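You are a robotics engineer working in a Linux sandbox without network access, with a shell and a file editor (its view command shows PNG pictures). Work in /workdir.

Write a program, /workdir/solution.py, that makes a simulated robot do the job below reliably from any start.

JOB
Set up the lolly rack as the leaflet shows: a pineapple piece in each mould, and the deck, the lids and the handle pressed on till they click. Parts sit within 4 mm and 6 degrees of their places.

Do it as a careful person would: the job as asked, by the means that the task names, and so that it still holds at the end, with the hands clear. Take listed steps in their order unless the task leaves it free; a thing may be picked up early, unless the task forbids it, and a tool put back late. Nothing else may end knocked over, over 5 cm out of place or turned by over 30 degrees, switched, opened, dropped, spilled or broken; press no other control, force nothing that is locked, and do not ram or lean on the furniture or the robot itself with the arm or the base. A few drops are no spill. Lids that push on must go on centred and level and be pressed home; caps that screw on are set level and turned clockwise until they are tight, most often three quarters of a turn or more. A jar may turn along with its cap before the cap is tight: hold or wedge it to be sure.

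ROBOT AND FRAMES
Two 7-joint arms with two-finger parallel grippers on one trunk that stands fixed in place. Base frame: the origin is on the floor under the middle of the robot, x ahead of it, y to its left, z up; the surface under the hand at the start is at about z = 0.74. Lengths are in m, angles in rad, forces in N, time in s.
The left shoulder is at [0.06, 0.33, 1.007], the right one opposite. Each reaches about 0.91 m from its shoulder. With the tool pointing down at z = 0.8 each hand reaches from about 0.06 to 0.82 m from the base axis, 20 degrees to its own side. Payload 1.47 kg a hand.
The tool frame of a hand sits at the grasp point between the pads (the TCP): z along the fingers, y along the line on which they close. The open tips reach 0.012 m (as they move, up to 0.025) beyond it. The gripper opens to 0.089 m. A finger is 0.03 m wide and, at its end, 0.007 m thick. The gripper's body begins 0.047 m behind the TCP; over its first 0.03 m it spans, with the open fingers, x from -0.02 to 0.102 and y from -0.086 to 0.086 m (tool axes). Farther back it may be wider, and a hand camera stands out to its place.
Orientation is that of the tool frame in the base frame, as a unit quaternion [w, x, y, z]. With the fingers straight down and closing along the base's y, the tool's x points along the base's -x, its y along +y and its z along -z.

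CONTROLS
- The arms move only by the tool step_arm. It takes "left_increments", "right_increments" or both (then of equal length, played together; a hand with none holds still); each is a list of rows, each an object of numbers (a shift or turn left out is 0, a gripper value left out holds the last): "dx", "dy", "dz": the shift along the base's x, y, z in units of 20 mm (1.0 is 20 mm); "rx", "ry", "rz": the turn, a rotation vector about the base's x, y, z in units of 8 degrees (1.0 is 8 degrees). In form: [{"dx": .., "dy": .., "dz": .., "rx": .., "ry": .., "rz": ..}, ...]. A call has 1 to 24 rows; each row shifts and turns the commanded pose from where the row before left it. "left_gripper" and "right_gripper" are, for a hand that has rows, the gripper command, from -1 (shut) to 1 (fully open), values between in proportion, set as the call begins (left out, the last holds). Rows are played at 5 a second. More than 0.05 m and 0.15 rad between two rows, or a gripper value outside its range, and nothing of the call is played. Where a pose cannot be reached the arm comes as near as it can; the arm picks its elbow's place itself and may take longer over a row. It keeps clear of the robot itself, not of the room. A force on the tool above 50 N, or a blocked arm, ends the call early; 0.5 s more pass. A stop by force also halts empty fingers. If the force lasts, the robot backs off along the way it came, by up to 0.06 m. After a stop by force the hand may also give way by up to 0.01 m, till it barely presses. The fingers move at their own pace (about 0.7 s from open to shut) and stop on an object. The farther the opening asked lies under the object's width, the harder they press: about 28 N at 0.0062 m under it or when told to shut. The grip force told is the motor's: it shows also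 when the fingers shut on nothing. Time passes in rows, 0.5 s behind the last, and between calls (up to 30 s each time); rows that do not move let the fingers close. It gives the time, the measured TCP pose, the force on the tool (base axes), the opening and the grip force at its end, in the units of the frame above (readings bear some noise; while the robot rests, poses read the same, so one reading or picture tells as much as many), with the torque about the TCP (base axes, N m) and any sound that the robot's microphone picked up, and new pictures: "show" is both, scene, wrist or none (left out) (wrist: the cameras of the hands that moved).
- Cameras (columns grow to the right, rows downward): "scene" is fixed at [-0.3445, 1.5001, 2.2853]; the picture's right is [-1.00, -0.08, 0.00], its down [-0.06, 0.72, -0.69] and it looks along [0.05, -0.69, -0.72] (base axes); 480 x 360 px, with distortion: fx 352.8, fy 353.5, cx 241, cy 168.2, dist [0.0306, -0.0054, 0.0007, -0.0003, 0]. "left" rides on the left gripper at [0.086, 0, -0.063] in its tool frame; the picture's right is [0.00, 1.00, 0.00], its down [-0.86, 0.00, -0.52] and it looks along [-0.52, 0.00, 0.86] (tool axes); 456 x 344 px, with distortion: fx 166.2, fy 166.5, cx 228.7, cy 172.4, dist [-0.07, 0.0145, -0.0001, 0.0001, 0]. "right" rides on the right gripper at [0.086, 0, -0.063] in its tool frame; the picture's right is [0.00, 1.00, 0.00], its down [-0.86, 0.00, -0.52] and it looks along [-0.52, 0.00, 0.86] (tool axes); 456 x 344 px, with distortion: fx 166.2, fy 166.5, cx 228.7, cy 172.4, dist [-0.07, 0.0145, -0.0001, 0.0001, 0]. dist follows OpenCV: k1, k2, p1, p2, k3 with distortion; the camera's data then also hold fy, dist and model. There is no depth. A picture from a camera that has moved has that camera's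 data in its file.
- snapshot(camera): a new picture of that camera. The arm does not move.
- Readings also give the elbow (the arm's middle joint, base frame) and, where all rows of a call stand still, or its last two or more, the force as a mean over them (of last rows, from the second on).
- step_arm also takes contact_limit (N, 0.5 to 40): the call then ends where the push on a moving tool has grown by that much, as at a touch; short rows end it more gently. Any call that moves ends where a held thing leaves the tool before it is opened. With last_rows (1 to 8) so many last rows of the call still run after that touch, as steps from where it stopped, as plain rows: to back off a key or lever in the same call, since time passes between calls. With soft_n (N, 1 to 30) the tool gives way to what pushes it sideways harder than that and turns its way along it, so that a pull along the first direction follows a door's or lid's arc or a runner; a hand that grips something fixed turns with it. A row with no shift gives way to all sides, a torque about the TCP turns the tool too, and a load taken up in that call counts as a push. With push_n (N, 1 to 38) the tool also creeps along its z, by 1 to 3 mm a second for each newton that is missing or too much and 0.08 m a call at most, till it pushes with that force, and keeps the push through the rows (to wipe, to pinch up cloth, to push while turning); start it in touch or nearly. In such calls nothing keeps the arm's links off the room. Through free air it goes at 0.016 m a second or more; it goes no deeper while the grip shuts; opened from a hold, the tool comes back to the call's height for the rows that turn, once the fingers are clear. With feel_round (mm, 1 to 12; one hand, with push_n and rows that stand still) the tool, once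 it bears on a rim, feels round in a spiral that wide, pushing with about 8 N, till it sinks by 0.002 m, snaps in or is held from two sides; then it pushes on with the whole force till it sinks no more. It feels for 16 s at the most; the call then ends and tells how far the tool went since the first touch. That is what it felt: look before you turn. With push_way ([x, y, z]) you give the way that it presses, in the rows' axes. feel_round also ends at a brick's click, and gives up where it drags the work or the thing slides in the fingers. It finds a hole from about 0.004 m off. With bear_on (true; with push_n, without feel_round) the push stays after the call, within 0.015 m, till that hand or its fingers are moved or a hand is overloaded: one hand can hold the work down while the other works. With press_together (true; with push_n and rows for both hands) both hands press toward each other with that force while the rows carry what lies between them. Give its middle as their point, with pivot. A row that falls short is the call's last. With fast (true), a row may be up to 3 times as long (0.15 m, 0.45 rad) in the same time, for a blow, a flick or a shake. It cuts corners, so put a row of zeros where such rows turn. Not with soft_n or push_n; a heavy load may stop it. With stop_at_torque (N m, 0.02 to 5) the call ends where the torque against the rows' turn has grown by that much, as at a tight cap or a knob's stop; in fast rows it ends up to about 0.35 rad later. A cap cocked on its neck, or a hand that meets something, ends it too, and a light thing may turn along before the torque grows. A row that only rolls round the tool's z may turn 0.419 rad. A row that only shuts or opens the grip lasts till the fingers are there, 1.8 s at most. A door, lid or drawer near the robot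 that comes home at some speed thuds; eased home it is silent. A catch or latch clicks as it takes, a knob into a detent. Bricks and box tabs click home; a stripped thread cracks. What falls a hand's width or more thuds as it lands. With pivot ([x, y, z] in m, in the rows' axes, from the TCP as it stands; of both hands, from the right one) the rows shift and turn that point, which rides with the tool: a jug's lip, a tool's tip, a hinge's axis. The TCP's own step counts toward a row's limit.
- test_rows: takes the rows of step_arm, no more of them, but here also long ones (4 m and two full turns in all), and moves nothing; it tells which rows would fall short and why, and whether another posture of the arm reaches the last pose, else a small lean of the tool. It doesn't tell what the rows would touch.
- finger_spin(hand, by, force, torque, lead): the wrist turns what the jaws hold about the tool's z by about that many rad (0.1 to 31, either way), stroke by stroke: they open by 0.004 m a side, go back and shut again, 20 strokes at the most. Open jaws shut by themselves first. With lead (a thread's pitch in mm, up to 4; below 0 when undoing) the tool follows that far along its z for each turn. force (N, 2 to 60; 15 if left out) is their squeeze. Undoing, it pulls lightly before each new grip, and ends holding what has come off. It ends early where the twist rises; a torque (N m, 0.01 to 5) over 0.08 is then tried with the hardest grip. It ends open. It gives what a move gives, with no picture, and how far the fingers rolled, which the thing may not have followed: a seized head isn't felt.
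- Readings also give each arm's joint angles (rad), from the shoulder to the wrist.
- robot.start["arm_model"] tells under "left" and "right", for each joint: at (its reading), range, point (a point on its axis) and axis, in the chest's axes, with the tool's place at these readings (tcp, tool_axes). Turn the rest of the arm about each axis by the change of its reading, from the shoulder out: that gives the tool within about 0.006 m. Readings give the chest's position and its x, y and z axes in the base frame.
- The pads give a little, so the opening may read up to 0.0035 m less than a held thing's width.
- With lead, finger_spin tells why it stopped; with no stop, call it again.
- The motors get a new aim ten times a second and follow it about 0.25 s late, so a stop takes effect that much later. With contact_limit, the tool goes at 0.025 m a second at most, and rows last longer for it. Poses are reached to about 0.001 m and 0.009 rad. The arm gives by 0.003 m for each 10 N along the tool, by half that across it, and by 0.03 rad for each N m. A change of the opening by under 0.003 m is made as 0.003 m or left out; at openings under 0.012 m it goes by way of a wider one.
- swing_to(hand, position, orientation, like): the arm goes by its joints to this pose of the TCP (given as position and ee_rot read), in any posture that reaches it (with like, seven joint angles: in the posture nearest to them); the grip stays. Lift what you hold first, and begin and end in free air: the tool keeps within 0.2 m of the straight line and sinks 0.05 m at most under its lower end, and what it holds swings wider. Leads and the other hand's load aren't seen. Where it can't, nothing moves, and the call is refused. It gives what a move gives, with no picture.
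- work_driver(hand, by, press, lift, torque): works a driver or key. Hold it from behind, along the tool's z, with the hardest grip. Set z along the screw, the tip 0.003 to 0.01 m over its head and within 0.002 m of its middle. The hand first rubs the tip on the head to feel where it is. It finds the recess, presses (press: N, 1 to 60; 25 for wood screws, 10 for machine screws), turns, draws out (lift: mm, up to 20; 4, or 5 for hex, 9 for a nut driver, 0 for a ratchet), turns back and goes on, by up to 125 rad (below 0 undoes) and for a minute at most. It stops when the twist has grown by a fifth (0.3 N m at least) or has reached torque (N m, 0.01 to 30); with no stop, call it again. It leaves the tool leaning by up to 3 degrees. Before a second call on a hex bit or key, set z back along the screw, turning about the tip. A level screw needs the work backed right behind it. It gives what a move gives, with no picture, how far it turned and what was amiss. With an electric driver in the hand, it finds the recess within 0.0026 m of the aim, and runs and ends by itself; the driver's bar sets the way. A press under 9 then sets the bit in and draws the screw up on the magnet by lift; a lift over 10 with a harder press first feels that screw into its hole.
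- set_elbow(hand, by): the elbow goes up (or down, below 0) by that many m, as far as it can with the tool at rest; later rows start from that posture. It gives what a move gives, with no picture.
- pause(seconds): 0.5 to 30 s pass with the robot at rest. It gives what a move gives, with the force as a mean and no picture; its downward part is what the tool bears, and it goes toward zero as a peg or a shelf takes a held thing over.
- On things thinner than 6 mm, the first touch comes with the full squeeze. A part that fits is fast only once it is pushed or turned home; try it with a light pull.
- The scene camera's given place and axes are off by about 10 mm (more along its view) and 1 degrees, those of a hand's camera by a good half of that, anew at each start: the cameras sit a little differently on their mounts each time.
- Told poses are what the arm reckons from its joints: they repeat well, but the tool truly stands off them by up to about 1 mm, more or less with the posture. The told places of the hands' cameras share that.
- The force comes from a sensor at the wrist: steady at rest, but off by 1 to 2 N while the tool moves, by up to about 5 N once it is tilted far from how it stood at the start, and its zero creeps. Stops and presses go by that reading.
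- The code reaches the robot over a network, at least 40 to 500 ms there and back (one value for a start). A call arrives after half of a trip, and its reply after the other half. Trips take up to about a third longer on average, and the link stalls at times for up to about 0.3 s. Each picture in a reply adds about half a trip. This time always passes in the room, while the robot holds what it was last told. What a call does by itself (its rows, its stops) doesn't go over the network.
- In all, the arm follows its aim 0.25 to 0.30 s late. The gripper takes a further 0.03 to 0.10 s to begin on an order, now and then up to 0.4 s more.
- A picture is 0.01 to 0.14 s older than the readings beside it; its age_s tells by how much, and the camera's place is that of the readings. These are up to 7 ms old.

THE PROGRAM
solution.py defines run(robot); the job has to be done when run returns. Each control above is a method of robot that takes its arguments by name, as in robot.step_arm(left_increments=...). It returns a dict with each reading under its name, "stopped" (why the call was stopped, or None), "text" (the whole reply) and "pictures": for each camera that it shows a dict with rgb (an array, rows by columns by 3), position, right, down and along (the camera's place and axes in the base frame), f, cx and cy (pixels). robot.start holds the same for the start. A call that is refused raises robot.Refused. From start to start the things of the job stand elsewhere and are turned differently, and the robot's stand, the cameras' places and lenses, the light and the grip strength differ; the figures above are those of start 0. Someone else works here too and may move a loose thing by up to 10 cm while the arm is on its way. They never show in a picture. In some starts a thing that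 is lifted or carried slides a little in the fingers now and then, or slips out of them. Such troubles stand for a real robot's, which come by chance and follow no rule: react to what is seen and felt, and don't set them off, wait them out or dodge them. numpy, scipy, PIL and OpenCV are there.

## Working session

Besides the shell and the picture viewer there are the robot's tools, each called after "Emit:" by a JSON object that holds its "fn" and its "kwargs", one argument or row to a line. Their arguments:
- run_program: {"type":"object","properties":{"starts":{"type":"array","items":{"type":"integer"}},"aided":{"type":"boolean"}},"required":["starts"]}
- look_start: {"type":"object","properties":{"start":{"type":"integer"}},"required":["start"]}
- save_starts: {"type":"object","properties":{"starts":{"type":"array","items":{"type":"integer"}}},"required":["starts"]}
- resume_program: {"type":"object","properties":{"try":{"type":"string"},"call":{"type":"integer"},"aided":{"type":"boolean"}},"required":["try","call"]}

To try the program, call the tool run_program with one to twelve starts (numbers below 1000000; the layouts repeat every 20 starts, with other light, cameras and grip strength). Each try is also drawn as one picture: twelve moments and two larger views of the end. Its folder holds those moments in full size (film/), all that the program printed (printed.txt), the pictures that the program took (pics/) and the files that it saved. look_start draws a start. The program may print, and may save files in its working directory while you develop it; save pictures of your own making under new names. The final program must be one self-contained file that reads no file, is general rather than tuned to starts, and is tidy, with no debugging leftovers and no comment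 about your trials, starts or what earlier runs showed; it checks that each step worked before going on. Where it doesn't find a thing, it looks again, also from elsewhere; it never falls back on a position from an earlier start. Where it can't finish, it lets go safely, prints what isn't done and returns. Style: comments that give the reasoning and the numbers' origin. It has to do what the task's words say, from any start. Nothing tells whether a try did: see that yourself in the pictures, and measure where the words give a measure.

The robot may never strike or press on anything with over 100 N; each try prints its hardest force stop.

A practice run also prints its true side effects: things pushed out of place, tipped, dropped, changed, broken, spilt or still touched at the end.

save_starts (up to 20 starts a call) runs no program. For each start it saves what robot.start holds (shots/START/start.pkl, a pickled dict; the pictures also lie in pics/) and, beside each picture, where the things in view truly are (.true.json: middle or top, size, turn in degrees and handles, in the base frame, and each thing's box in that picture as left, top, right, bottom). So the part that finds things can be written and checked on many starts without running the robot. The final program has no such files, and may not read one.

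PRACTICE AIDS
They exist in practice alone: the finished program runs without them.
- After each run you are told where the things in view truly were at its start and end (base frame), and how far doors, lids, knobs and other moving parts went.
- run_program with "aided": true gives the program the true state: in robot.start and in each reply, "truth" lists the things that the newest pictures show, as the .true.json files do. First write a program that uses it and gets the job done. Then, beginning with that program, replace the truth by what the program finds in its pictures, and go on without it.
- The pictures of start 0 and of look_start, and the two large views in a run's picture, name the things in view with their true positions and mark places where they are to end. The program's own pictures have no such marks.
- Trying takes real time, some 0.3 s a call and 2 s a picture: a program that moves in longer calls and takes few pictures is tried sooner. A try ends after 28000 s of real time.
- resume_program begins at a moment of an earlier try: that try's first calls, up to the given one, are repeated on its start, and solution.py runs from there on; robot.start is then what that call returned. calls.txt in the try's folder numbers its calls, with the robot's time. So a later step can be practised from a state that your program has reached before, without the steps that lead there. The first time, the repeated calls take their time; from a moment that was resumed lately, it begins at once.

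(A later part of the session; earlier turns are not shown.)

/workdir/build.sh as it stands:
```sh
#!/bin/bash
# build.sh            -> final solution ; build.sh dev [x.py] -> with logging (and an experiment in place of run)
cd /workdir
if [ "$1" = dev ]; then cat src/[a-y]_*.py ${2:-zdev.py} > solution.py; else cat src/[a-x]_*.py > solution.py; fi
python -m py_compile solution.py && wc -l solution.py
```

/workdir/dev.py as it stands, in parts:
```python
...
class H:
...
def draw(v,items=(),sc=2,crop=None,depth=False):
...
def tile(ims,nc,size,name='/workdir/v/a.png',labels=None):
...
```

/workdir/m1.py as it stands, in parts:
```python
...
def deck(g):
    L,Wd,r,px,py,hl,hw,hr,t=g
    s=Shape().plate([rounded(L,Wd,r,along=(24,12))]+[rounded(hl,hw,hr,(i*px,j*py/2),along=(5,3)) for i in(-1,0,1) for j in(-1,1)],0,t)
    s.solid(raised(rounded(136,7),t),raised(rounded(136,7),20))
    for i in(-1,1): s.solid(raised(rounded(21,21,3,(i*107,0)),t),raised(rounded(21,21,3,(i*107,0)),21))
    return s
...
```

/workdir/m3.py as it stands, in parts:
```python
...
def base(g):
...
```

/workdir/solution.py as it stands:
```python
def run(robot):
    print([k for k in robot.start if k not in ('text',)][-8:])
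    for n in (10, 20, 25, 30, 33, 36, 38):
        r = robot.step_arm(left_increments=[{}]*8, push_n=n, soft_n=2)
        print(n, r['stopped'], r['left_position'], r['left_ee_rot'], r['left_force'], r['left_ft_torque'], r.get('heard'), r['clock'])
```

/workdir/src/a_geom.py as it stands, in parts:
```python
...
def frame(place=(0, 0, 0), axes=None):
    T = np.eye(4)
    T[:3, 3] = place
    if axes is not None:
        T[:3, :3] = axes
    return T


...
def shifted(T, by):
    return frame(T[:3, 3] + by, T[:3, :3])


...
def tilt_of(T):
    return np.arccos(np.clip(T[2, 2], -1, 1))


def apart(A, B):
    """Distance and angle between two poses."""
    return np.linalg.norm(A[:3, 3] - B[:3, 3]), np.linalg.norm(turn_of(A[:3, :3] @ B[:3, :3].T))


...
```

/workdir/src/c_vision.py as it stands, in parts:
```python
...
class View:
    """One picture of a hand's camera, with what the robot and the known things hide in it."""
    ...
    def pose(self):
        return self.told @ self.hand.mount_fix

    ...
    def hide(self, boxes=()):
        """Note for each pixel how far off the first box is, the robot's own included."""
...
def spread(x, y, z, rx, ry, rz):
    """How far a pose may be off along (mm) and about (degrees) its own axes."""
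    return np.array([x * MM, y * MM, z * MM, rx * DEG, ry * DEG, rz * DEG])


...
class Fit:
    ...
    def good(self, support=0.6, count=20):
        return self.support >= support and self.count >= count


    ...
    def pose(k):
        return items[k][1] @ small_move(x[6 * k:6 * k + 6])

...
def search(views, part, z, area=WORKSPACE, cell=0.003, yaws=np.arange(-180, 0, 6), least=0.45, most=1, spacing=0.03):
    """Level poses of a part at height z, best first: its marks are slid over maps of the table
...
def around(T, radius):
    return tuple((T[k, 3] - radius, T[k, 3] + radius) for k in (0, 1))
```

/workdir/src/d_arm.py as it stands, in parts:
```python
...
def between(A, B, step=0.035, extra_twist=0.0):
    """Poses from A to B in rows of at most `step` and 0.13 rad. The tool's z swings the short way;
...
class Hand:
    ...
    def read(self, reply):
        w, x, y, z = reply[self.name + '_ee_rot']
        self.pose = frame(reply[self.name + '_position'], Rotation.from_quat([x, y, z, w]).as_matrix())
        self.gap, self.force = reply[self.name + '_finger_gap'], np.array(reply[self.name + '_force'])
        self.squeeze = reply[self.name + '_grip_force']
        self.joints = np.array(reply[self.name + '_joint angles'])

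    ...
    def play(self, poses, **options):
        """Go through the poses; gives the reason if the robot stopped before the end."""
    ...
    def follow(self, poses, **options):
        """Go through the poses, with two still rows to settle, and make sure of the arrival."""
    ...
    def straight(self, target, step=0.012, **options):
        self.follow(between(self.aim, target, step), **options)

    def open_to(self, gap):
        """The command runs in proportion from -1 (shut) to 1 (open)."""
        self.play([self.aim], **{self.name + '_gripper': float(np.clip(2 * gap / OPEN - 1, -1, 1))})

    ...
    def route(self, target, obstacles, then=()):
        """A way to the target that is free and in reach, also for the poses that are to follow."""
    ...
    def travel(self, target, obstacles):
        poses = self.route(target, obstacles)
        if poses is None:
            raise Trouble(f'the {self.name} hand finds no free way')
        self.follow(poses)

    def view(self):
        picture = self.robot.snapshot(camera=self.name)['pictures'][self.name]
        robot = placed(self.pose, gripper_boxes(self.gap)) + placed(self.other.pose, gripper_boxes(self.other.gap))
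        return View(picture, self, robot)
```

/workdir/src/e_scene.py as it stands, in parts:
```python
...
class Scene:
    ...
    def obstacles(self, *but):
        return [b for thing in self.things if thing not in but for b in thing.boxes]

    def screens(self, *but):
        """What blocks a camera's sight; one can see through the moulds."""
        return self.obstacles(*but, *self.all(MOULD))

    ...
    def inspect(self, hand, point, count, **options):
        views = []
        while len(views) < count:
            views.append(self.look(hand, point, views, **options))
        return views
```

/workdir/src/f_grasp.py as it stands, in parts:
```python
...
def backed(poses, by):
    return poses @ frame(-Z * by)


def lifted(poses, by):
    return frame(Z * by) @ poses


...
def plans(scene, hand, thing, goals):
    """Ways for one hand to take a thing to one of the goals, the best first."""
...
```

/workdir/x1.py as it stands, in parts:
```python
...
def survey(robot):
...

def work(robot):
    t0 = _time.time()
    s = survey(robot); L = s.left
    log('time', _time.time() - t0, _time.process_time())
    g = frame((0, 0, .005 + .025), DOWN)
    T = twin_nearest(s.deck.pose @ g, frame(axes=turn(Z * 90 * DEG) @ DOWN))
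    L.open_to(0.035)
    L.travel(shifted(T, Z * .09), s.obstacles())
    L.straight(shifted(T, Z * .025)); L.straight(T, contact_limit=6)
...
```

```bash
cd /workdir && python - <<'E'
s=open('x1.py').read()
head=s[:s.index('def work(robot):')]
open('xhead.py','w').write(head)
open('x2.py','w').write(head+'''
def take(s, P, unsure=spread(3, 3, .5, .3, .3, 4), close=0):
    for plan in P[:10]:
        hand, thing = plan.hand, plan.thing
        at = thing.pose @ plan.grasp
        if abs(hand.gap - plan.grips.opening) > .003: hand.open_to(plan.grips.opening)
        way = hand.route(backed(at, HOVER), s.obstacles(), then=[at, lifted(at, thing.part.rise)])
        if way: break
        log('no way', pp(at))
    hand.follow(way)
    f = fit([hand.view().hide(s.screens(thing))], thing.part, thing.pose, unsure, (4, 3, 2))
    log('hover', p6(inv(thing.pose) @ f.pose), round(f.support, 2), f.count, 'tilt', 180 - tilt_of(at) / DEG, plan.grips.width)
    if f.good(.6, 10): thing.pose = f.pose
    at = thing.pose @ plan.grasp
    hand.straight(backed(at, .02)); hand.straight(at, .005, contact_limit=6)
    for c in np.atleast_1d(close):
        hand.open_to(c); log('gap', c, hand.gap, hand.squeeze, hand.force)
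        if hand.squeeze > 2: break
    hand.load, hand.grasp = thing.part, inv(plan.grasp)
    s.things.remove(thing)
    hand.straight(lifted(at, thing.part.rise), .015)
    log('lifted', hand.gap, hand.squeeze, hand.force)
    return plan

def inhand(s, hand):
    v = hand.view().hide()
    f = fit([v], hand.load, hand.pose @ hand.grasp, spread(3, 1.5, 3, 2, 5, 2), (5, 3, 2))
    log('in hand', p6(inv(hand.pose @ hand.grasp) @ f.pose), round(f.support, 2), f.count)
    return v, f

def work(robot):
    t0 = _time.time()
    s = survey(robot); L = s.left
    deck0 = s.deck.pose
    plan = take(s, plans(s, L, s.deck, [lifted(s.base.pose, DECK_SEAT)]))
    L.straight(lifted(L.aim, .09), .02)
    L.travel(lifted(plan.goal @ plan.grasp, .04), s.obstacles())
    v, f = inhand(s, L); L.grasp = inv(L.pose) @ f.pose
    seat = plan.goal @ inv(L.grasp)
    L.straight(lifted(seat, .012))
    L.play(between(L.aim, lifted(seat, -.003), .002), contact_limit=5); log('touch', p6(inv(seat) @ L.pose))
    L.play([L.aim] * 12, push_n=38, soft_n=2); log('push', p6(inv(seat) @ L.pose), L.force, L.sound)
    L.open_to(0.03); L.load = None; log('open', p6(inv(seat) @ L.pose), L.force, L.gap)
    L.straight(lifted(seat, .08))
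    s.deck = s.add(DECK, plan.goal)
    f = fit([L.view().hide(s.screens(s.deck, s.base))], DECK, s.deck.pose, spread(3, 3, .3, .2, .2, 2)); log('deck', p6(inv(s.deck.pose) @ f.pose), f.support)
    s.deck.pose = f.pose
    L.open_to(OPEN)
    V = s.inspect(L, deck0[:3, 3] + (.14, 0, .085), 2, near=.2)
    V += s.inspect(L, deck0[:3, 3] + (.26, .03, .085), 2, near=.2, steep=55)
    for p in search(V, MOULD, TABLE + .087, area=((.4, 1), (.2, .8)), cell=.002, least=.2, most=12):
        f = fit(V, MOULD, p, spread(5, 5, 4, .3, .3, 10), reaches=(4, 3, 2, 2))
        log('mould', pp(f.pose), round(f.support, 2), f.count)
        if f.good(.75): s.add(MOULD, f.pose)
    cells = [s.deck.pose @ frame((x * MM, y * MM, RIM_SEAT - DECK_SEAT)) for x, y in CELLS]
    todo = sorted(s.all(MOULD), key=lambda m: -np.linalg.norm(m.pose[:2, 3] - (.06, .33)))
    seated = []
    for m in todo:
        plan = take(s, plans(s, L, m, cells))
        L.travel(lifted(plan.goal @ plan.grasp, .105), s.obstacles())
        v, f = inhand(s, L)
        if f.good(.6, 12): L.grasp = inv(L.pose) @ f.pose
        f = fit([v], DECK, s.deck.pose, spread(3, 3, .3, .2, .2, 2)); log('deck', p6(inv(s.deck.pose) @ f.pose), f.support, f.count)
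        seat = plan.goal @ inv(L.grasp)
        L.straight(lifted(seat, .065))
        st = L.play(between(L.aim, lifted(seat, -.003), .005) + [lifted(seat, -.003)] * 2, contact_limit=4); log('touch', bool(st), p6(plan.goal @ inv(L.pose @ L.grasp))[:0], ((L.pose[:3, 3] - seat[:3, 3]) * 1000).round(1), L.force)
        L.open_to(plan.grips.opening); L.load = None
        L.straight(backed(seat, HOVER))
        f = fit([L.view().hide(s.screens(s.deck))], MOULD, plan.goal, spread(3, 3, 5, 3, 3, 4)); log('seated', p6(inv(plan.goal) @ f.pose), round(f.support, 2), f.count)
        seated.append(s.add(MOULD, plan.goal)); cells = [c for c in cells if apart(c, plan.goal)[0] > .01]
    L.open_to(OPEN)
    V = s.inspect(L, s.deck.pose[:3, 3] + .03 * Z, 3, near=.17, but=[s.deck])
    for m in seated:
        f = fit(V, MOULD, m.pose, spread(3, 3, 5, 3, 3, 4)); log('seated', p6(inv(m.pose) @ f.pose), round(f.support, 2), f.count)
    V = s.inspect(L, s.base.pose[:3, 3] + (-.17, 0, .01), 3, near=.19)
    for p in search(V, PIECE, TABLE + .004, area=around(shifted(s.base.pose, (-.17, 0, 0)), .12), cell=.0015, least=.4, most=8, spacing=.02):
        f = fit(V, PIECE, p, spread(5, 5, 1, .3, .3, 15), reaches=(4, 3, 2, 2))
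        log('piece', pp(f.pose), round(f.support, 2), f.count)
        if f.good(.3): s.add(PIECE, f.pose)
    for k, (piece, m) in enumerate(zip(s.all(PIECE), seated)):
        plan = take(s, plans(s, L, piece, [lifted(m.pose, -.002)]), close=[0] if k == 5 else [.0265, .0235, .0205, .0175] if k % 2 else [.025, .022, .019])
        seat = plan.goal @ plan.grasp
        L.travel(lifted(seat, .03), s.obstacles())
        inhand(s, L)
        L.straight(seat, .005, contact_limit=5)
        L.open_to(plan.grips.opening); L.load = None; log('let go', L.sound)
        L.straight(lifted(seat, .05)); log(L.sound)
    L.open_to(OPEN)
    V = s.inspect(L, s.deck.pose[:3, 3] + .03 * Z, 3, near=.17, but=[s.deck], steep=85)
    log('time', _time.time() - t0, _time.process_time())
''')
E
./build.sh dev x2.py
```

```text
1134 solution.py
```

Emit:
{"fn": "run_program", "kwargs": {
  "starts": [0,14,19]
}}

```text
start 0: the program ran to its end; ended at 466 s after 271 calls; force stops 0; side effects: none; picture: runs/009_start0/film.png
truly, at the start (base frame, m): lolly rack base middle [0.547, 0.223, 0.772], turned -88.0 degrees; tall lolly mould middle [0.637, 0.594, 0.786], turned -90.0 degrees; pineapple piece middle [0.367, 0.257, 0.752], turned -89.0 degrees; tall lolly mould middle [0.637, 0.512, 0.786], turned -90.0 degrees; pineapple piece middle [0.367, 0.195, 0.752], turned 97.0 degrees; tall lolly mould middle [0.696, 0.548, 0.782], turned 56.0 degrees; pineapple piece middle [0.368, 0.14, 0.752], turned -98.0 degrees; tall lolly mould middle [0.577, 0.594, 0.786], turned -90.0 degrees; pineapple piece middle [0.409, 0.259, 0.752], turned 98.0 degrees; tall lolly mould middle [0.577, 0.512, 0.786], turned -90.0 degrees; pineapple piece middle [0.409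, 0.195, 0.752], turned -91.0 degrees; tall lolly mould middle [0.577, 0.43, 0.786], turned -90.0 degrees; pineapple piece middle [0.41, 0.139, 0.752], turned 86.0 degrees; rack deck middle [0.479, 0.512, 0.754], turned -90.0 degrees; stick lid middle [0.57, -0.007, 0.792], turned -85.0 degrees; stick lid middle [0.537, -0.146, 0.763], turned -152.0 degrees
truly, at the end (base frame, m): lolly rack base middle [0.545, 0.223, 0.772], turned -88.0 degrees; tall lolly mould middle [0.506, 0.289, 0.788], turned -87.0 degrees; pineapple piece middle [0.506, 0.291, 0.762], turned 118.0 degrees; tall lolly mould middle [0.509, 0.221, 0.788], turned -88.0 degrees; pineapple piece middle [0.583, 0.157, 0.762], turned 134.0 degrees; tall lolly mould middle [0.584, 0.156, 0.788], turned 92.0 degrees; tall lolly mould middle [0.577, 0.293, 0.788], turned -88.0 degrees; pineapple piece middle [0.582, 0.226, 0.758], turned 99.0 degrees; tall lolly mould middle [0.512, 0.154, 0.788], turned -88.0 degrees; pineapple piece middle [0.511, 0.16, 0.758], turned -76.0 degrees; tall lolly mould middle [0.581, 0.224, 0.788], turned -88.0 degrees; pineapple piece middle [0.508, 0.216, 0.758], turned 92.0 degrees; rack deck middle [0.545, 0.223, 0.806], turned -88.0 degrees; stick lid middle [0.537, -0.282, 0.761], turned -10.0 degrees; stick lid middle [0.36, -0.096, 0.761], turned 175.0 degrees; carrying handle middle [0.657, -0.082, 0.795], turned -85.0 degrees

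start 14: the program ran to its end; ended at 78 s after 46 calls; force stops 0; side effects: none; picture: runs/009_start14/film.png
truly, at the start (base frame, m): lolly rack base middle [0.636, 0.217, 0.772], turned -91.0 degrees; tall lolly mould middle [0.738, 0.582, 0.786], turned -90.0 degrees; pineapple piece middle [0.471, 0.255, 0.752], turned -88.0 degrees; tall lolly mould middle [0.738, 0.5, 0.786], turned -90.0 degrees; pineapple piece middle [0.473, 0.193, 0.752], turned 98.0 degrees; tall lolly mould middle [0.738, 0.418, 0.786], turned -90.0 degrees; pineapple piece middle [0.476, 0.138, 0.752], turned -97.0 degrees; tall lolly mould middle [0.678, 0.582, 0.786], turned -90.0 degrees; pineapple piece middle [0.513, 0.258, 0.752], turned 99.0 degrees; tall lolly mould middle [0.678, 0.5, 0.786], turned -90.0 degrees; pineapple piece middle [0.515, 0.194, 0.752], turned -89.0 degrees; tall lolly mould middle [0.899, 0.521, 0.782], turned -82.0 degrees; pineapple piece middle [0.518, 0.139, 0.752], turned 87.0 degrees; rack deck middle [0.58, 0.5, 0.754], turned -90.0 degrees; stick lid middle [0.676, 0.007, 0.792], turned -89.0 degrees; stick lid middle [0.767, -0.06, 0.764], turned -59.0 degrees
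truly, at the end (base frame, m): lolly rack base middle [0.635, 0.216, 0.772], turned -91.0 degrees; tall lolly mould middle [0.738, 0.582, 0.786], turned -90.0 degrees; pineapple piece middle [0.471, 0.255, 0.752], turned -88.0 degrees; tall lolly mould middle [0.738, 0.5, 0.786], turned -90.0 degrees; pineapple piece middle [0.473, 0.193, 0.752], turned 98.0 degrees; tall lolly mould middle [0.738, 0.418, 0.786], turned -90.0 degrees; pineapple piece middle [0.476, 0.138, 0.752], turned -97.0 degrees; tall lolly mould middle [0.678, 0.582, 0.786], turned -90.0 degrees; pineapple piece middle [0.513, 0.258, 0.752], turned 99.0 degrees; tall lolly mould middle [0.678, 0.5, 0.786], turned -90.0 degrees; pineapple piece middle [0.515, 0.194, 0.752], turned -89.0 degrees; tall lolly mould middle [0.899, 0.521, 0.782], turned -82.0 degrees; pineapple piece middle [0.518, 0.139, 0.752], turned 87.0 degrees; rack deck middle [0.635, 0.216, 0.806], turned -91.0 degrees; stick lid middle [0.767, -0.06, 0.764], turned -59.0 degrees; stick lid middle [0.611, -0.065, 0.792], turned -179.0 degrees
Traceback (most recent call last):
  File "solution.py", line 1022, in run
    work(robot)
    ~~~~^^^^^^^
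  File "solution.py", line 1088, in work
    L.straight(lifted(seat, .08))
    ~~~~~~~~~~^^^^^^^^^^^^^^^^^^^
  File "solution.py", line 779, in straight
    self.follow(between(self.aim, target, step), **options)
    ~~~~~~~~~~~^^^^^^^^^^^^^^^^^^^^^^^^^^^^^^^^^^^^^^^^^^^^
  File "solution.py", line 776, in follow
    raise Trouble(f'the {self.name} hand did not get there: {stopped or "out of reach"}')
<run_path>.Trouble: the left hand did not get there: out of reach

start 19: the program ran to its end; ended at 381 s after 217 calls; force stops 0; side effects: none; picture: runs/009_start19/film.png
truly, at the start (base frame, m): lolly rack base middle [0.582, 0.255, 0.772], turned -91.0 degrees; tall lolly mould middle [0.688, 0.632, 0.786], turned -90.0 degrees; pineapple piece middle [0.407, 0.304, 0.752], turned -91.0 degrees; tall lolly mould middle [0.688, 0.55, 0.786], turned -90.0 degrees; pineapple piece middle [0.406, 0.241, 0.752], turned 95.0 degrees; tall lolly mould middle [0.847, 0.666, 0.782], turned 29.0 degrees; pineapple piece middle [0.405, 0.186, 0.752], turned -100.0 degrees; tall lolly mould middle [0.628, 0.632, 0.786], turned -90.0 degrees; pineapple piece middle [0.449, 0.304, 0.752], turned 96.0 degrees; tall lolly mould middle [0.628, 0.55, 0.786], turned -90.0 degrees; pineapple piece middle [0.448, 0.24, 0.752], turned -93.0 degrees; tall lolly mould middle [0.821, 0.495, 0.782], turned -14.0 degrees; pineapple piece middle [0.447, 0.185, 0.752], turned 84.0 degrees; rack deck middle [0.53, 0.55, 0.754], turned -90.0 degrees; stick lid middle [0.621, 0.059, 0.792], turned -91.0 degrees; stick lid middle [0.62, -0.023, 0.792], turned -91.0 degrees
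truly, at the end (base frame, m): lolly rack base middle [0.578, 0.256, 0.772], turned -91.0 degrees; tall lolly mould middle [0.614, 0.188, 0.788], turned -91.0 degrees; pineapple piece middle [0.612, 0.191, 0.758], turned -86.0 degrees; tall lolly mould middle [0.543, 0.256, 0.788], turned -91.0 degrees; tall lolly mould middle [0.542, 0.188, 0.788], turned 89.0 degrees; pineapple piece middle [0.405, 0.186, 0.752], turned -100.0 degrees; tall lolly mould middle [0.615, 0.256, 0.788], turned -91.0 degrees; pineapple piece middle [0.449, 0.304, 0.752], turned 96.0 degrees; tall lolly mould middle [0.544, 0.325, 0.788], turned -91.0 degrees; tall lolly mould middle [0.616, 0.323, 0.788], turned -91.0 degrees; rack deck middle [0.578, 0.256, 0.806], turned -91.0 degrees; stick lid middle [0.621, 0.059, 0.792], turned -91.0 degrees; stick lid middle [0.62, -0.023, 0.792], turned -91.0 degrees; stick lid middle [0.576, -0.105, 0.765], turned -25.0 degrees; stick lid middle [0.531, 0.06, 0.792], turned -91.0 degrees; stick lid middle [0.455, -0.095, 0.756], turned 113.0 degrees
Traceback (most recent call last):
  File "solution.py", line 1022, in run
    work(robot)
    ~~~~^^^^^^^
  File "solution.py", line 1125, in work
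    plan = take(s, plans(s, L, piece, [lifted(m.pose, -.002)]), close=[0] if k == 5 else [.0265, .0235, .0205, .0175] if k % 2 else [.025, .022, .019])
  File "solution.py", line 1054, in take
    hand.follow(way)
    ^^^^
UnboundLocalError: cannot access local variable 'hand' where it is not associated with a value
```

```bash
cd /workdir; cat runs/009_start0/log.txt | cut -c1-160; echo; cat runs/009_start14/log.txt | cut -c1-160 | head -9;  echo; cat runs/009_start19/log.txt | cut -c1-160 | sed -n '7,45p;62,100p'
```

```text
[7] cal [-1.0, 2.9, 1.4, 0.2, -0.2, -0.3] [('(478.8 511.4 744.4 y-89.9 t0.1)', np.float64(0.92), 1058), ('(546.5 222.3 739.5 y-87.7 t0.1)', np.float64(0.79), 44
[8] hover [-0.3, -0.0, -0.2, 0.0, -0.0, -0.0] 0.93 134 tilt 0.133926799458294 0.008
[8] gap 0 0.0081 27.7 [-0.2 -0.1  0.2]
[8] lifted 0.0081 27.8 [-0.1 -0.2 -1. ]
[9] in hand [0.5, -0.1, -0.2, 0.0, -0.2, -0.0] 0.63 66
[9] touch [0.0, -0.1, -0.8, -0.1, -0.1, -0.2]
[9] push [0.2, -0.3, 0.5, -0.2, 0.1, -0.1] [-0.4  0.3 36. ] snap
[9] open [0.5, -0.8, 0.6, -0.1, 0.0, -0.1] [ 0.1 -0.3 -0.1] 0.0305
[10] deck [-0.5, -1.7, -0.2, 0.0, -0.0, 0.0] 0.9880239520958084
[14] mould (577.0 594.1 827.1 y-89.9 t0.1) 1.0 157
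[14] mould (637.1 594.1 827.1 y-90.0 t0.1) 1.0 147
[14] mould (637.2 511.9 827.3 y-89.9 t0.0) 1.0 168
[14] mould (577.1 511.9 827.2 y-90.1 t0.1) 1.0 168
[14] mould (577.2 429.9 827.5 y-90.1 t0.1) 1.0 160
[14] mould (696.1 547.9 823.3 y-124.4 t0.1) 1.0 168
[14] mould (607.1 591.5 827.3 y-89.8 t0.0) 0.53 81
[14] mould (607.2 509.9 827.4 y-90.0 t0.1) 0.53 89
[14] mould (647.9 553.0 827.7 y-179.8 t0.1) 0.3 50
[14] mould (569.7 552.8 827.9 y179.8 t0.0) 0.29 48
[14] mould (584.0 471.0 828.3 y178.9 t0.0) 0.32 52
[14] mould (477.8 286.5 826.4 y-70.6 t0.0) 0.4 21
[15] hover [0.1, -0.5, -0.2, 0.0, 0.0, -0.2] 0.98 41 tilt 19.869744194568256 0.032
[15] gap 0 0.0316 27.9 [ 0.  -0.3 -0.3]
[15] lifted 0.0316 27.4 [-0.1 -0.4 -0.4]
[16] in hand [-0.3, -0.0, 1.7, 0.2, 0.4, -0.3] 0.7 23
[16] deck [-0.1, 0.1, -0.1, 0.1, -0.0, 0.0] 0.8828451882845189 211
[16] touch True  [1.  0.3 1.4] [-0.2  0.1  0.2]
[17] seated [0.8, -0.2, -0.2, 0.4, -0.1, -0.0] 1.0 42
[18] hover [0.3, -0.3, -0.0, -0.0, -0.0, 0.2] 1.0 42 tilt 9.860294171153015 0.032
[18] gap 0 0.0316 27.8 [ 0.  -0.1  0.5]
[18] lifted 0.0316 27.8 [-0.1  0.  -0.7]
[19] in hand [-0.6, -0.1, 2.4, -0.2, 1.0, 0.1] 0.65 22
[19] deck [0.2, -0.0, 0.1, -0.0, -0.0, 0.0] 0.6847290640394089 139
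[19] touch True  [-0.6  1.2  3. ] [-0.1  0.5  0.3]
[20] seated [1.2, -0.1, 0.5, -0.5, -0.1, 0.0] 1.0 42
[21] hover [0.3, -0.4, -0.1, -0.0, 0.0, 0.0] 1.0 42 tilt 0.03996320693568123 0.032
[21] gap 0 0.0316 27.8 [-0.1  0.2  0.2]
[21] lifted 0.0316 27.6 [ 0.  -0.3 -0.5]
[22] in hand [-1.2, -0.6, 0.7, -0.0, -0.8, -0.0] 0.73 24
[22] deck [0.2, -0.3, -0.1, -0.0, -0.0, -0.1] 0.5963302752293578 130
[22] touch True  [-0.1 -0.1  1.9] [-0.6  0.1  0.4]
[23] seated [1.3, 0.4, -0.3, 0.1, -0.3, 0.1] 1.0 42
[24] hover [0.8, -0.2, -0.1, -0.0, -0.0, 0.1] 1.0 42 tilt 0.12310071792327903 0.032
[24] gap 0 0.0316 28.0 [-0.1 -0.1 -0.1]
[24] lifted 0.0316 27.7 [-0.2 -0.1 -0.4]
[25] in hand [0.8, -0.3, 0.4, 0.5, -0.9, 0.1] 0.71 24
[25] deck [0.1, 0.4, -0.0, 0.0, -0.0, -0.1] 0.4322916666666667 83
[25] touch True  [-0.4 -0.8  1.2] [ 0.  -0.4  0.4]
[26] seated [0.7, -1.1, -0.2, -0.1, -0.6, -0.0] 1.0 42
[27] hover [0.6, -0.2, -0.1, -0.0, 0.0, 0.3] 1.0 42 tilt 0.11816078371481353 0.032
[27] gap 0 0.0316 27.7 [-0.2 -0.1 -0.2]
[27] lifted 0.0316 28.1 [-0.5 -0.2 -0.9]
[28] in hand [-0.8, -0.4, 0.6, 0.3, -0.6, -0.1] 0.67 22
[28] deck [0.2, -0.1, -0.2, 0.0, 0.0, 0.0] 0.5 94
[28] touch True  [0.3 0.1 1.2] [-0.3 -0.5  0. ]
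[29] seated [0.6, 0.2, 0.1, 0.2, -0.1, -0.3] 1.0 42
[30] hover [0.4, -0.1, -0.2, -0.0, 0.1, -0.1] 1.0 42 tilt 0.14146854666628883 0.032
[30] gap 0 0.0321 27.7 [-0.2 -0.6  0.3]
[30] lifted 0.0321 28.4 [-0.3  0.  -0.6]
[31] in hand [-0.3, -0.3, 1.1, -0.4, 0.2, -0.3] 0.72 23
[31] deck [0.2, 0.4, -0.1, 0.0, -0.0, 0.0] 0.3881278538812785 85
[31] touch True  [0.4 0.4 2.7] [ 0.  -0.2  0. ]
[32] seated [1.9, 0.4, 0.1, -0.0, -0.6, 0.3] 1.0 42
[35] seated [0.7, 0.0, 1.7, -0.3, 1.0, 0.1] 1.0 126
[35] seated [0.8, 0.3, 1.6, 1.7, -0.5, 0.4] 0.94 91
[35] seated [0.3, 0.7, 1.6, 1.3, 0.5, -0.4] 0.9 114
[35] seated [-0.6, -0.6, 1.8, -1.3, -0.6, -0.3] 0.98 83
[35] seated [-0.5, 0.8, 1.6, 1.8, 1.1, -0.7] 0.96 121
[35] seated [1.0, 0.6, 1.6, -0.2, 0.9, 0.6] 0.94 119
[38] piece (367.6 193.6 743.4 y-82.5 t0.0) 0.38 30
[38] piece (366.0 256.9 743.3 y-85.1 t0.0) 0.41 39
[38] piece (409.8 140.0 743.5 y-93.3 t0.0) 0.61 43
[38] piece (367.6 139.4 743.9 y-97.3 t0.0) 0.53 36
[38] piece (409.1 196.2 743.5 y-92.2 t0.0) 0.36 35
[38] piece (408.6 256.6 743.9 y-76.9 t0.0) 0.5 42
[39] hover [-1.0, -0.5, -0.1, -0.0, -0.0, -1.5] 0.52 16 tilt 0.0077896472058682775 0.024
[39] gap 0.025 0.0248 0.1 [ 0.   0.  -0.4]
[39] gap 0.022 0.0235 3.7 [ 0.  -0.2 -0.4]
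[39] lifted 0.0235 3.8 [-0.6 -0.4 -0.3]
[40] in hand [0.0, -0.1, 0.4, 0.0, 0.8, 0.2] 0.5 6
[40] let go 
[40] 
[41] hover [-0.1, 0.2, -0.1, -0.0, 0.0, -0.6] 0.56 18 tilt 0.022023605535082424 0.024
[41] gap 0.0265 0.0265 0.0 [ 0.2 -0.3 -0.2]
[41] gap 0.0235 0.0243 2.2 [ 0.2 -0.5  0. ]
[41] lifted 0.0243 1.9 [-0.3 -0.4 -0.2]
[42] in hand [-0.0, -0.4, 1.3, 0.1, -0.3, -0.1] 0.5 6
[42] let go 
[42] 
[43] hover [1.3, 0.1, -0.1, 0.0, -0.0, 1.1] 0.65 20 tilt 0.005212345169923083 0.024
[43] gap 0.025 0.0251 0.0 [-0.1 -0.1 -0.7]
[43] gap 0.022 0.0235 6.2 [-0.1  0.  -0.6]
[43] lifted 0.0235 6.2 [ 0.2  0.  -0.4]
[44] in hand [-0.1, 0.4, 1.4, -0.1, -2.2, 0.4] 0.55 6
[44] let go 
[44] 
[45] hover [0.1, 0.0, -0.0, 0.0, 0.0, 1.3] 0.48 15 tilt 0.03885880609539072 0.024
[45] gap 0.0265 0.0259 0.1 [ 0.4 -0.3 -0.1]
[45] gap 0.0235 0.024 1.5 [ 0.1 -0.4 -0.1]
[45] gap 0.0205 0.0232 10.1 [ 0.3 -0.2  0. ]
[45] lifted 0.0232 10.7 [ 0.  -0.5 -0.7]
[46] in hand [-0.0, 0.3, -0.9, -0.0, 0.5, 0.1] 0.33 4
[46] let go 
[46] 
[47] hover [1.2, -0.3, -0.1, 0.0, 0.0, -0.7] 0.53 16 tilt 0.007167429917501522 0.024
[47] gap 0.025 0.0243 0.1 [ 0.  -0.3  0. ]
[47] gap 0.022 0.0235 4.1 [ 0.2 -0.5  0. ]
[47] lifted 0.0235 4.2 [ 0.3 -0.2 -0.7]
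[48] in hand [0.1, 0.4, 1.5, -0.1, 1.9, -0.4] 0.45 5
[48] let go 
[48] 
[49] hover [-1.6, 0.1, -0.1, 0.0, -0.0, 0.3] 0.62 18 tilt 0.01277876061149641 0.024
[49] gap 0 0.0232 28.3 [ 0.2 -0.6 -0.4]
[49] lifted 0.0232 27.7 [ 0.3 -0.8 -0.6]
[50] in hand [-0.0, 0.0, 0.1, -0.0, -1.6, 0.3] 0.5 6
[50] let go 
[50] 
[53] time 376.85934472084045 7.847744983

[7] cal [4.5, -0.4, 4.5, 0.2, 0.0, -0.1] [('(580.3 500.0 745.0 y-90.0 t0.1)', np.float64(0.91), 1042), ('(636.6 216.5 740.5 y-90.5 t0.2)', np.float64(0.88), 417
[8] hover [-0.3, -0.1, -0.1, 0.0, 0.0, -0.0] 0.78 112 tilt 0.0853298236851856 0.008
[8] gap 0 0.008 27.9 [-0.3 -0.3  0.1]
[8] lifted 0.008 28.0 [-0.2 -0.2 -1.1]
[9] in hand [0.3, -0.4, -4.7, -0.1, 0.9, 0.2] 0.55 60
[9] touch [-0.2, 0.0, -1.4, -0.0, 0.4, -0.1]
[9] push [0.1, -0.2, -0.1, -0.4, 0.3, -0.2] [-1.3  0.7 35.1] snap
[9] open [0.1, -0.2, -0.0, -0.3, 0.4, -0.2] [ 0.3 -0.3 -0.5] 0.0304
[9] Traceback (most recent call last):

[9] push [0.2, -0.1, 2.1, -0.3, 0.3, -0.0] [-1.6 -0.2 36.1] snap
[9] open [0.2, -0.1, 2.1, -0.2, 0.2, 0.1] [-0.4 -0.2  0.1] 0.0303
[10] deck [-1.0, -3.5, -0.4, 0.0, -0.1, 0.5] 0.994413407821229
[14] mould (628.3 632.4 827.9 y-89.8 t0.1) 1.0 168
[14] mould (688.4 632.3 827.9 y-89.9 t0.1) 1.0 157
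[14] mould (628.3 550.3 827.8 y-90.0 t0.1) 1.0 168
[14] mould (688.4 550.3 827.8 y-90.0 t0.0) 1.0 168
[14] mould (847.0 665.6 824.2 y-151.8 t0.1) 0.99 76
[14] mould (821.2 495.6 823.9 y-14.3 t0.1) 1.0 168
[14] mould (658.5 633.8 828.4 y-89.8 t0.0) 0.52 88
[14] mould (658.4 548.7 828.2 y-89.9 t0.1) 0.52 87
[14] mould (619.4 591.2 828.2 y-179.5 t0.0) 0.27 46
[14] mould (691.1 591.3 828.3 y179.5 t0.0) 0.29 49
[14] mould (521.0 335.8 824.9 y-94.7 t0.1) 0.42 30
[14] mould (523.9 380.8 826.7 y-93.4 t0.0) 0.62 31
[15] hover [-0.5, -0.0, -0.2, -0.0, -0.0, 0.3] 1.0 42 tilt 49.925331965044165 0.032
[15] gap 0 0.032 28.3 [-0.6 -0.1  0. ]
[15] lifted 0.032 28.5 [-0.3  0.2 -0.4]
[16] in hand [-0.2, 0.3, -2.6, -0.0, 0.5, 0.7] 0.47 18
[16] deck [-0.5, -0.2, -0.0, -0.0, -0.0, -0.1] 0.7268292682926829 149
[16] touch True  [0.8 0.1 2.3] [-0.3  0.3  0.5]
[17] seated [-0.8, 0.6, -0.4, -0.1, 0.7, 0.1] 1.0 42
[18] hover [0.4, -0.0, -0.1, 0.0, 0.0, -0.2] 1.0 42 tilt 39.89722666463686 0.032
[18] gap 0 0.032 28.1 [-0.2 -0.4  0.3]
[18] lifted 0.032 27.9 [-0.3 -0.1 -0.3]
[19] in hand [-0.1, 0.9, -0.1, -0.0, 1.0, -0.6] 0.87 27
[19] deck [0.8, 0.7, 0.1, -0.0, -0.0, 0.1] 0.7587719298245614 173
[19] touch True  [-0.1 -0.5  4.2] [-0.1 -0.1 -0.1]
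[20] seated [1.0, 0.2, 0.0, 0.1, -0.2, -0.1] 1.0 42
[21] hover [-0.1, -0.5, -0.2, 0.0, 0.0, -0.2] 1.0 42 tilt 29.91759525249617 0.032
[21] gap 0 0.0316 27.8 [-0.4 -0.2  0.2]
[21] lifted 0.0316 28.2 [-0.1 -0.1 -0.4]
[22] in hand [0.3, -0.1, 0.2, 0.4, 1.7, 0.2] 0.66 21
[22] deck [-0.4, -0.0, -0.1, 0.0, -0.0, 0.0] 0.7272727272727273 176
[22] touch True  [0.3 1.7 2.3] [-0.1  0.4 -0.2]
[23] seated [-0.1, 0.5, -0.7, -0.1, -0.6, 0.0] 1.0 42
[24] hover [0.1, -0.4, -0.1, 0.0, 0.0, -0.1] 1.0 42 tilt 9.999803823840608 0.032
[24] gap 0 0.0316 27.8 [-0.2 -0.1  0.4]
[24] lifted 0.0316 27.4 [-0.1 -0.3 -0.5]
[31] touch True  [0.3 0.2 2. ] [ 0.  -0.7  0.8]
[32] seated [1.3, 0.2, -0.2, -0.3, -0.4, -0.0] 1.0 42
[35] seated [0.3, 0.8, 1.6, 0.9, 1.0, -0.5] 0.97 122
[35] seated [0.1, 0.2, 1.5, -0.7, -1.0, -0.3] 0.96 102
[35] seated [0.0, 0.5, 1.4, -0.4, 1.1, 0.1] 1.0 126
[35] seated [0.7, 0.4, 1.4, 1.4, 0.6, 0.1] 0.93 117
[35] seated [-0.2, 0.3, 1.4, -0.1, 0.9, -0.4] 1.0 126
[35] seated [-0.3, 0.6, 1.7, 1.1, -0.6, 0.4] 0.94 111
[38] piece (406.8 240.2 743.6 y-80.8 t0.0) 0.46 36
[38] piece (446.7 185.5 743.9 y-94.1 t0.0) 0.57 47
[38] piece (407.7 304.2 743.4 y-92.8 t0.0) 0.52 42
[38] piece (449.0 304.2 743.8 y-85.1 t0.0) 0.64 54
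[38] piece (405.1 186.7 743.3 y-103.5 t0.0) 0.54 45
[38] piece (448.1 238.2 744.0 y-92.0 t0.0) 0.43 45
[39] hover [-1.5, -0.0, -0.1, -0.0, -0.0, -0.9] 0.45 14 tilt 0.007952569674500864 0.024
[39] gap 0.025 0.0248 0.1 [ 0.2 -0.3  0.2]
[39] gap 0.022 0.0241 4.9 [ 0.1 -0.3  0.3]
[39] lifted 0.0241 5.5 [ 0.  -0.2 -0.4]
[40] in hand [0.0, 0.4, -1.6, -0.1, 0.6, 0.1] 0.42 5
[40] let go 
[40] 
[41] hover [0.8, -0.1, -0.1, 0.0, 0.0, -0.1] 0.73 24 tilt 0.021204164318589847 0.024
[41] gap 0.0265 0.0265 0.0 [0.  0.1 0.1]
[41] gap 0.0235 0.0241 1.1 [-0.2 -0.1  0. ]
[41] gap 0.0205 0.0231 10.2 [-0.1  0.  -0.1]
[41] lifted 0.0231 9.7 [-0.1  0.1 -0.2]
[42] in hand [-0.0, -0.5, -1.7, 0.1, 1.3, -0.2] 0.55 6
[42] let go 
[42] 
[43] hover [0.6, -0.4, -0.0, 0.0, 0.0, 1.2] 0.45 13 tilt 0.012447204371170528 0.024
[43] gap 0.025 0.0248 0.0 [ 0.2 -0.3  0.1]
[43] gap 0.022 0.0235 3.9 [ 0.1 -0.2  0.2]
[43] lifted 0.0235 4.7 [ 0.2 -0.1  0.1]
[44] in hand [0.0, 0.8, -1.9, -0.1, 0.4, 0.1] 0.5 6
[44] let go 
[44] 
[44] Traceback (most recent call last):
  File "solution.py", line 1022, in run
    work(robot)
```

```bash
cd /workdir && cat >> dev.py <<'E'
def runviews(run,ids=None):
    sh=pickle.load(open(f'/workdir/runs/{run}/shots.pkl','rb'));o=[]
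    for i in (range(len(sh)) if ids is None else ids):
        p=sh[i];h=H();h.mount_fix=p['fix'];h.pose=frame(p['tp'],p['tR']);h.name=p['hand'];v=View(p,h,p['robot']).hide();v.grasp=p['grasp'];v.gap=p['gap'];o.append(v)
    return o
E
cat > show.py <<'E'
from dev import *
import sys
# show.py run scale ncols ids...   (ids may be a-b)
run,sc,nc=sys.argv[1],float(sys.argv[2]),int(sys.argv[3]);ids=[]
for a in sys.argv[4:]:
    ids+=list(range(int(a.split('-')[0]),int(a.split('-')[1])+1)) if '-' in a else [int(a)]
tile([draw(v,(),sc,depth=float(os.environ.get('D',0))) for v in runviews(run,ids)],nc,(int(456*sc),int(344*sc)),labels=ids)
E
D=.13 python show.py 009_start0 1.4 3 8 15 16 38 39 50; grep -n "" runs/009_start14/calls.txt | tail -8
```

```text
39:39 65.1 s step_arm
40:40 65.2 s snapshot
41:41 66.8 s step_arm
42:42 68.1 s step_arm
43:43 70.5 s step_arm
44:44 73.6 s step_arm
45:45 75.5 s step_arm
46:46 78.0 s step_arm
```

View /workdir/v/a.png

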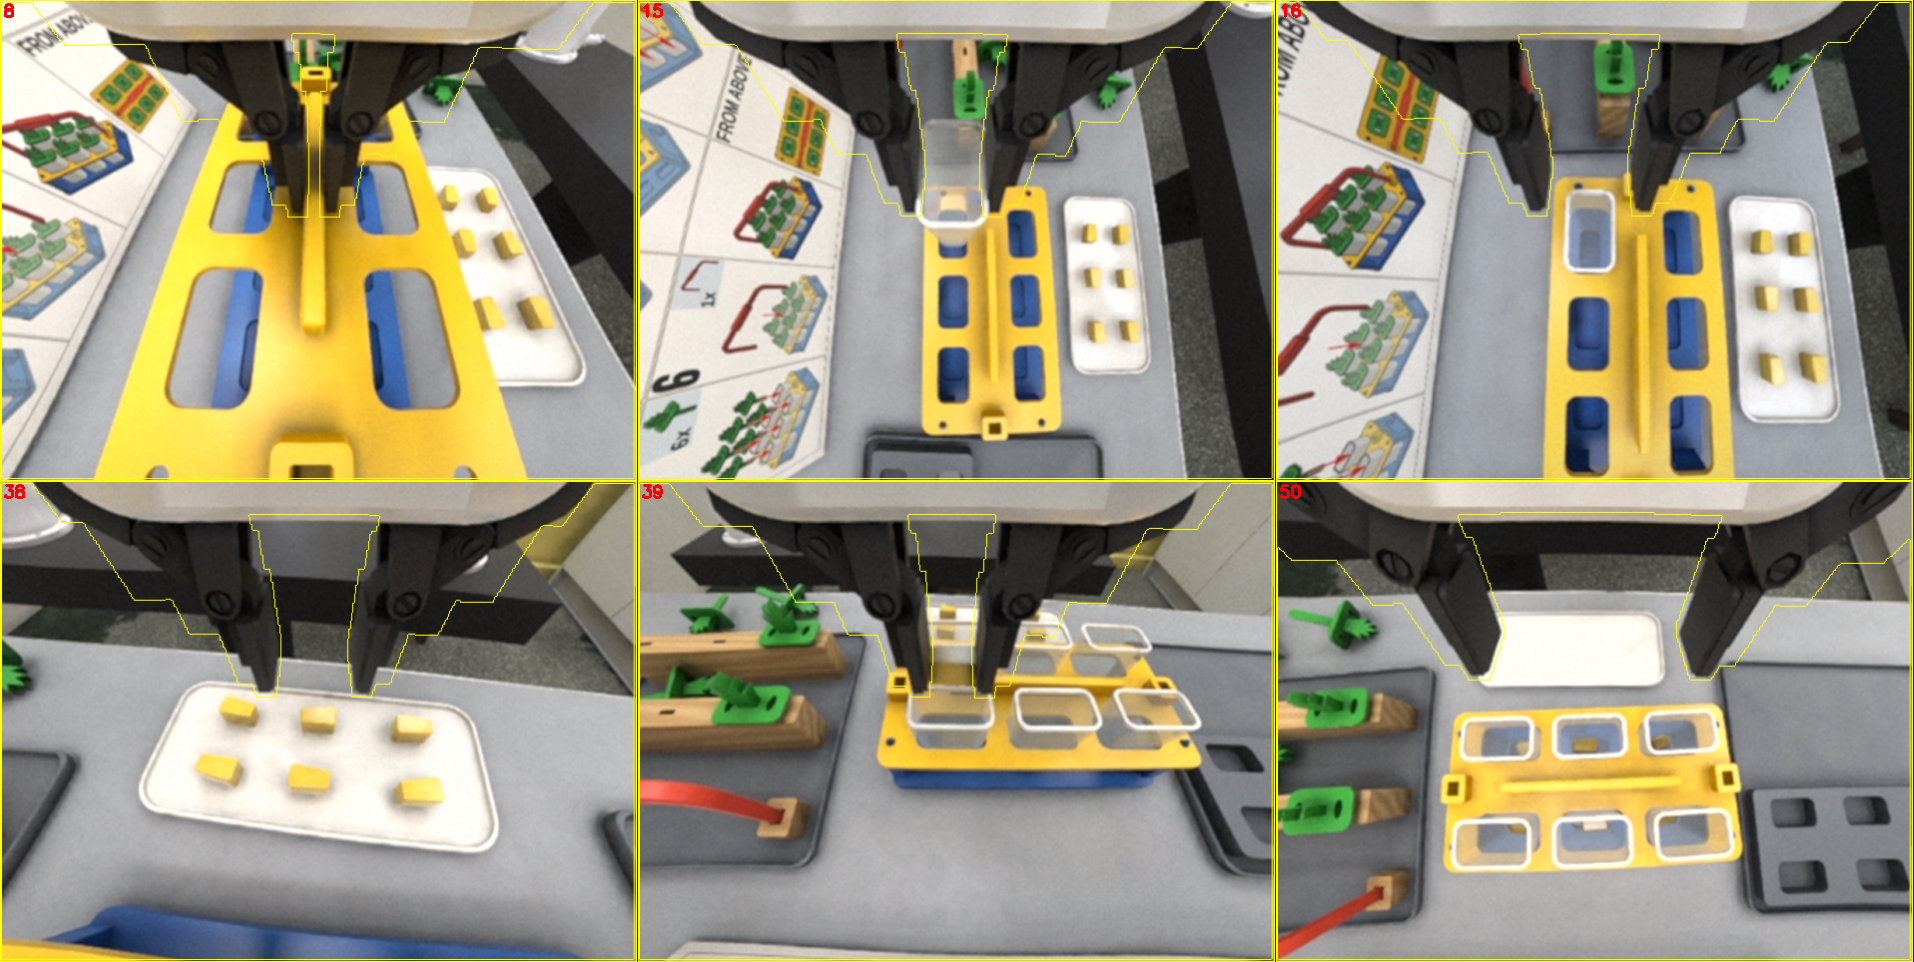

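```bash
cd /workdir && cat > solution.py <<'E'
def run(robot):
    def p(t, r): print(t, r['stopped'], r['left_position'], r['left_ee_rot'], r['left_force'], r['left_finger_gap'], r.get('heard'), r['clock'], r['left_joint angles'])
    p('start', robot.start)
    p('push', robot.step_arm(left_increments=[{}]*12, push_n=38, soft_n=2))
    p('zero', robot.step_arm(left_increments=[{}]))
    p('zero', robot.step_arm(left_increments=[{}]*3))
    p('open', robot.step_arm(left_increments=[{}], left_gripper=-0.32))
    for k in range(4):
        r = robot.step_arm(left_increments=[dict(dz=.5)]*2+[{}]*2); p('up', r)
    print(r['text'][-300:])
E
```

```text
(no output)
```

Emit:
{"fn": "resume_program", "kwargs": {
  "try": "009_start14",
  "call": 43
}}

```text
start 14: the program ran to its end; ended at 84 s after 8 calls; force stops 0; side effects: none; picture: runs/010_start14/film.png
truly, at the start (base frame, m): lolly rack base middle [0.636, 0.217, 0.772], turned -91.0 degrees; tall lolly mould middle [0.738, 0.582, 0.786], turned -90.0 degrees; pineapple piece middle [0.471, 0.255, 0.752], turned -88.0 degrees; tall lolly mould middle [0.738, 0.5, 0.786], turned -90.0 degrees; pineapple piece middle [0.473, 0.193, 0.752], turned 98.0 degrees; tall lolly mould middle [0.738, 0.418, 0.786], turned -90.0 degrees; pineapple piece middle [0.476, 0.138, 0.752], turned -97.0 degrees; tall lolly mould middle [0.678, 0.582, 0.786], turned -90.0 degrees; pineapple piece middle [0.513, 0.258, 0.752], turned 99.0 degrees; tall lolly mould middle [0.678, 0.5, 0.786], turned -90.0 degrees; pineapple piece middle [0.515, 0.194, 0.752], turned -89.0 degrees; tall lolly mould middle [0.899, 0.521, 0.782], turned -82.0 degrees; pineapple piece middle [0.518, 0.139, 0.752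], turned 87.0 degrees; rack deck middle [0.58, 0.5, 0.754], turned -90.0 degrees; stick lid middle [0.676, 0.007, 0.792], turned -89.0 degrees; stick lid middle [0.767, -0.06, 0.764], turned -59.0 degrees
truly, at the end (base frame, m): lolly rack base middle [0.635, 0.216, 0.772], turned -91.0 degrees; tall lolly mould middle [0.738, 0.582, 0.786], turned -90.0 degrees; pineapple piece middle [0.471, 0.255, 0.752], turned -88.0 degrees; tall lolly mould middle [0.738, 0.5, 0.786], turned -90.0 degrees; pineapple piece middle [0.473, 0.193, 0.752], turned 98.0 degrees; tall lolly mould middle [0.738, 0.418, 0.786], turned -90.0 degrees; pineapple piece middle [0.476, 0.138, 0.752], turned -97.0 degrees; tall lolly mould middle [0.678, 0.582, 0.786], turned -90.0 degrees; pineapple piece middle [0.513, 0.258, 0.752], turned 99.0 degrees; tall lolly mould middle [0.678, 0.5, 0.786], turned -90.0 degrees; pineapple piece middle [0.515, 0.194, 0.752], turned -89.0 degrees; tall lolly mould middle [0.899, 0.521, 0.782], turned -82.0 degrees; pineapple piece middle [0.518, 0.139, 0.752], turned 87.0 degrees; rack deck middle [0.635, 0.216, 0.806], turned -91.0 degrees; stick lid middle [0.611, -0.065, 0.792], turned -179.0 degrees; stick lid middle [0.586, 0.005, 0.792], turned -89.0 degrees
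start stopped in row 8 (left hand): the force on the tool changed by as much as was asked; the commanded pose now lies on the row's line, as far along as the tool got [0.6369, 0.2169, 0.8327] [0.002, 0.711, 0.703, -0.001] [-0.4, -0.4, 0.4] 0.008 None 70.5 [0.284, 0.539, -0.11, 1.707, 0.077, 0.897, 1.705]
push None [0.6367, 0.2173, 0.8315] [0.005, 0.71, 0.704, 0.001] [-1.3, 0.7, 35.1] 0.008 snap 73.6 [0.286, 0.539, -0.112, 1.714, 0.079, 0.883, 1.703]
zero None [0.6367, 0.2173, 0.8315] [0.005, 0.71, 0.704, 0.001] [-1.3, 0.7, 35.0] 0.008 None 74.4 [0.286, 0.539, -0.112, 1.714, 0.079, 0.883, 1.703]
zero None [0.6367, 0.2173, 0.8315] [0.005, 0.71, 0.704, 0.001] [-1.3, 0.7, 35.2] 0.008 None 75.8 [0.286, 0.539, -0.112, 1.714, 0.079, 0.883, 1.703]
open None [0.6367, 0.2173, 0.8314] [0.004, 0.71, 0.704, 0.001] [0.2, -0.7, -0.3] 0.0304 None 77.7 [0.288, 0.538, -0.112, 1.714, 0.079, 0.887, 1.703]
up None [0.6272, 0.2186, 0.8242] [-0.008, 0.71, 0.704, -0.006] [2.3, 0.0, 2.4] 0.0308 None 79.2 [0.293, 0.538, -0.115, 1.731, 0.075, 0.897, 1.709]
up None [0.6254, 0.2186, 0.8432] [-0.011, 0.71, 0.704, -0.007] [0.3, -0.3, -0.6] 0.0304 None 80.7 [0.295, 0.508, -0.119, 1.717, 0.07, 0.948, 1.712]
up None [0.6257, 0.2186, 0.863] [-0.011, 0.71, 0.704, -0.007] [0.1, -0.2, -0.3] 0.0304 None 82.2 [0.298, 0.482, -0.122, 1.698, 0.066, 0.993, 1.714]
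up None [0.6257, 0.2185, 0.8828] [-0.011, 0.71, 0.704, -0.007] [-0.1, -0.3, -0.7] 0.0304 None 83.7 [0.298, 0.457, -0.124, 1.676, 0.061, 1.04, 1.717]
ght_grip_force: 0.0
right_joint angles: [0.159, -0.648, -0.506, 2.201, -0.293, 1.525, -1.819]
right_elbow: [-0.074, -0.3768, 1.268]
left joints allow a turn about the tool's z of: [5.411, -1.92]
chest position: [-0.0001, 0.0001, 1.0072]
chest axes: [[1.0, 0.0, 0.0], [0.0, 1.0, 0.0], [0.0, 0.0, 1.0]]
```

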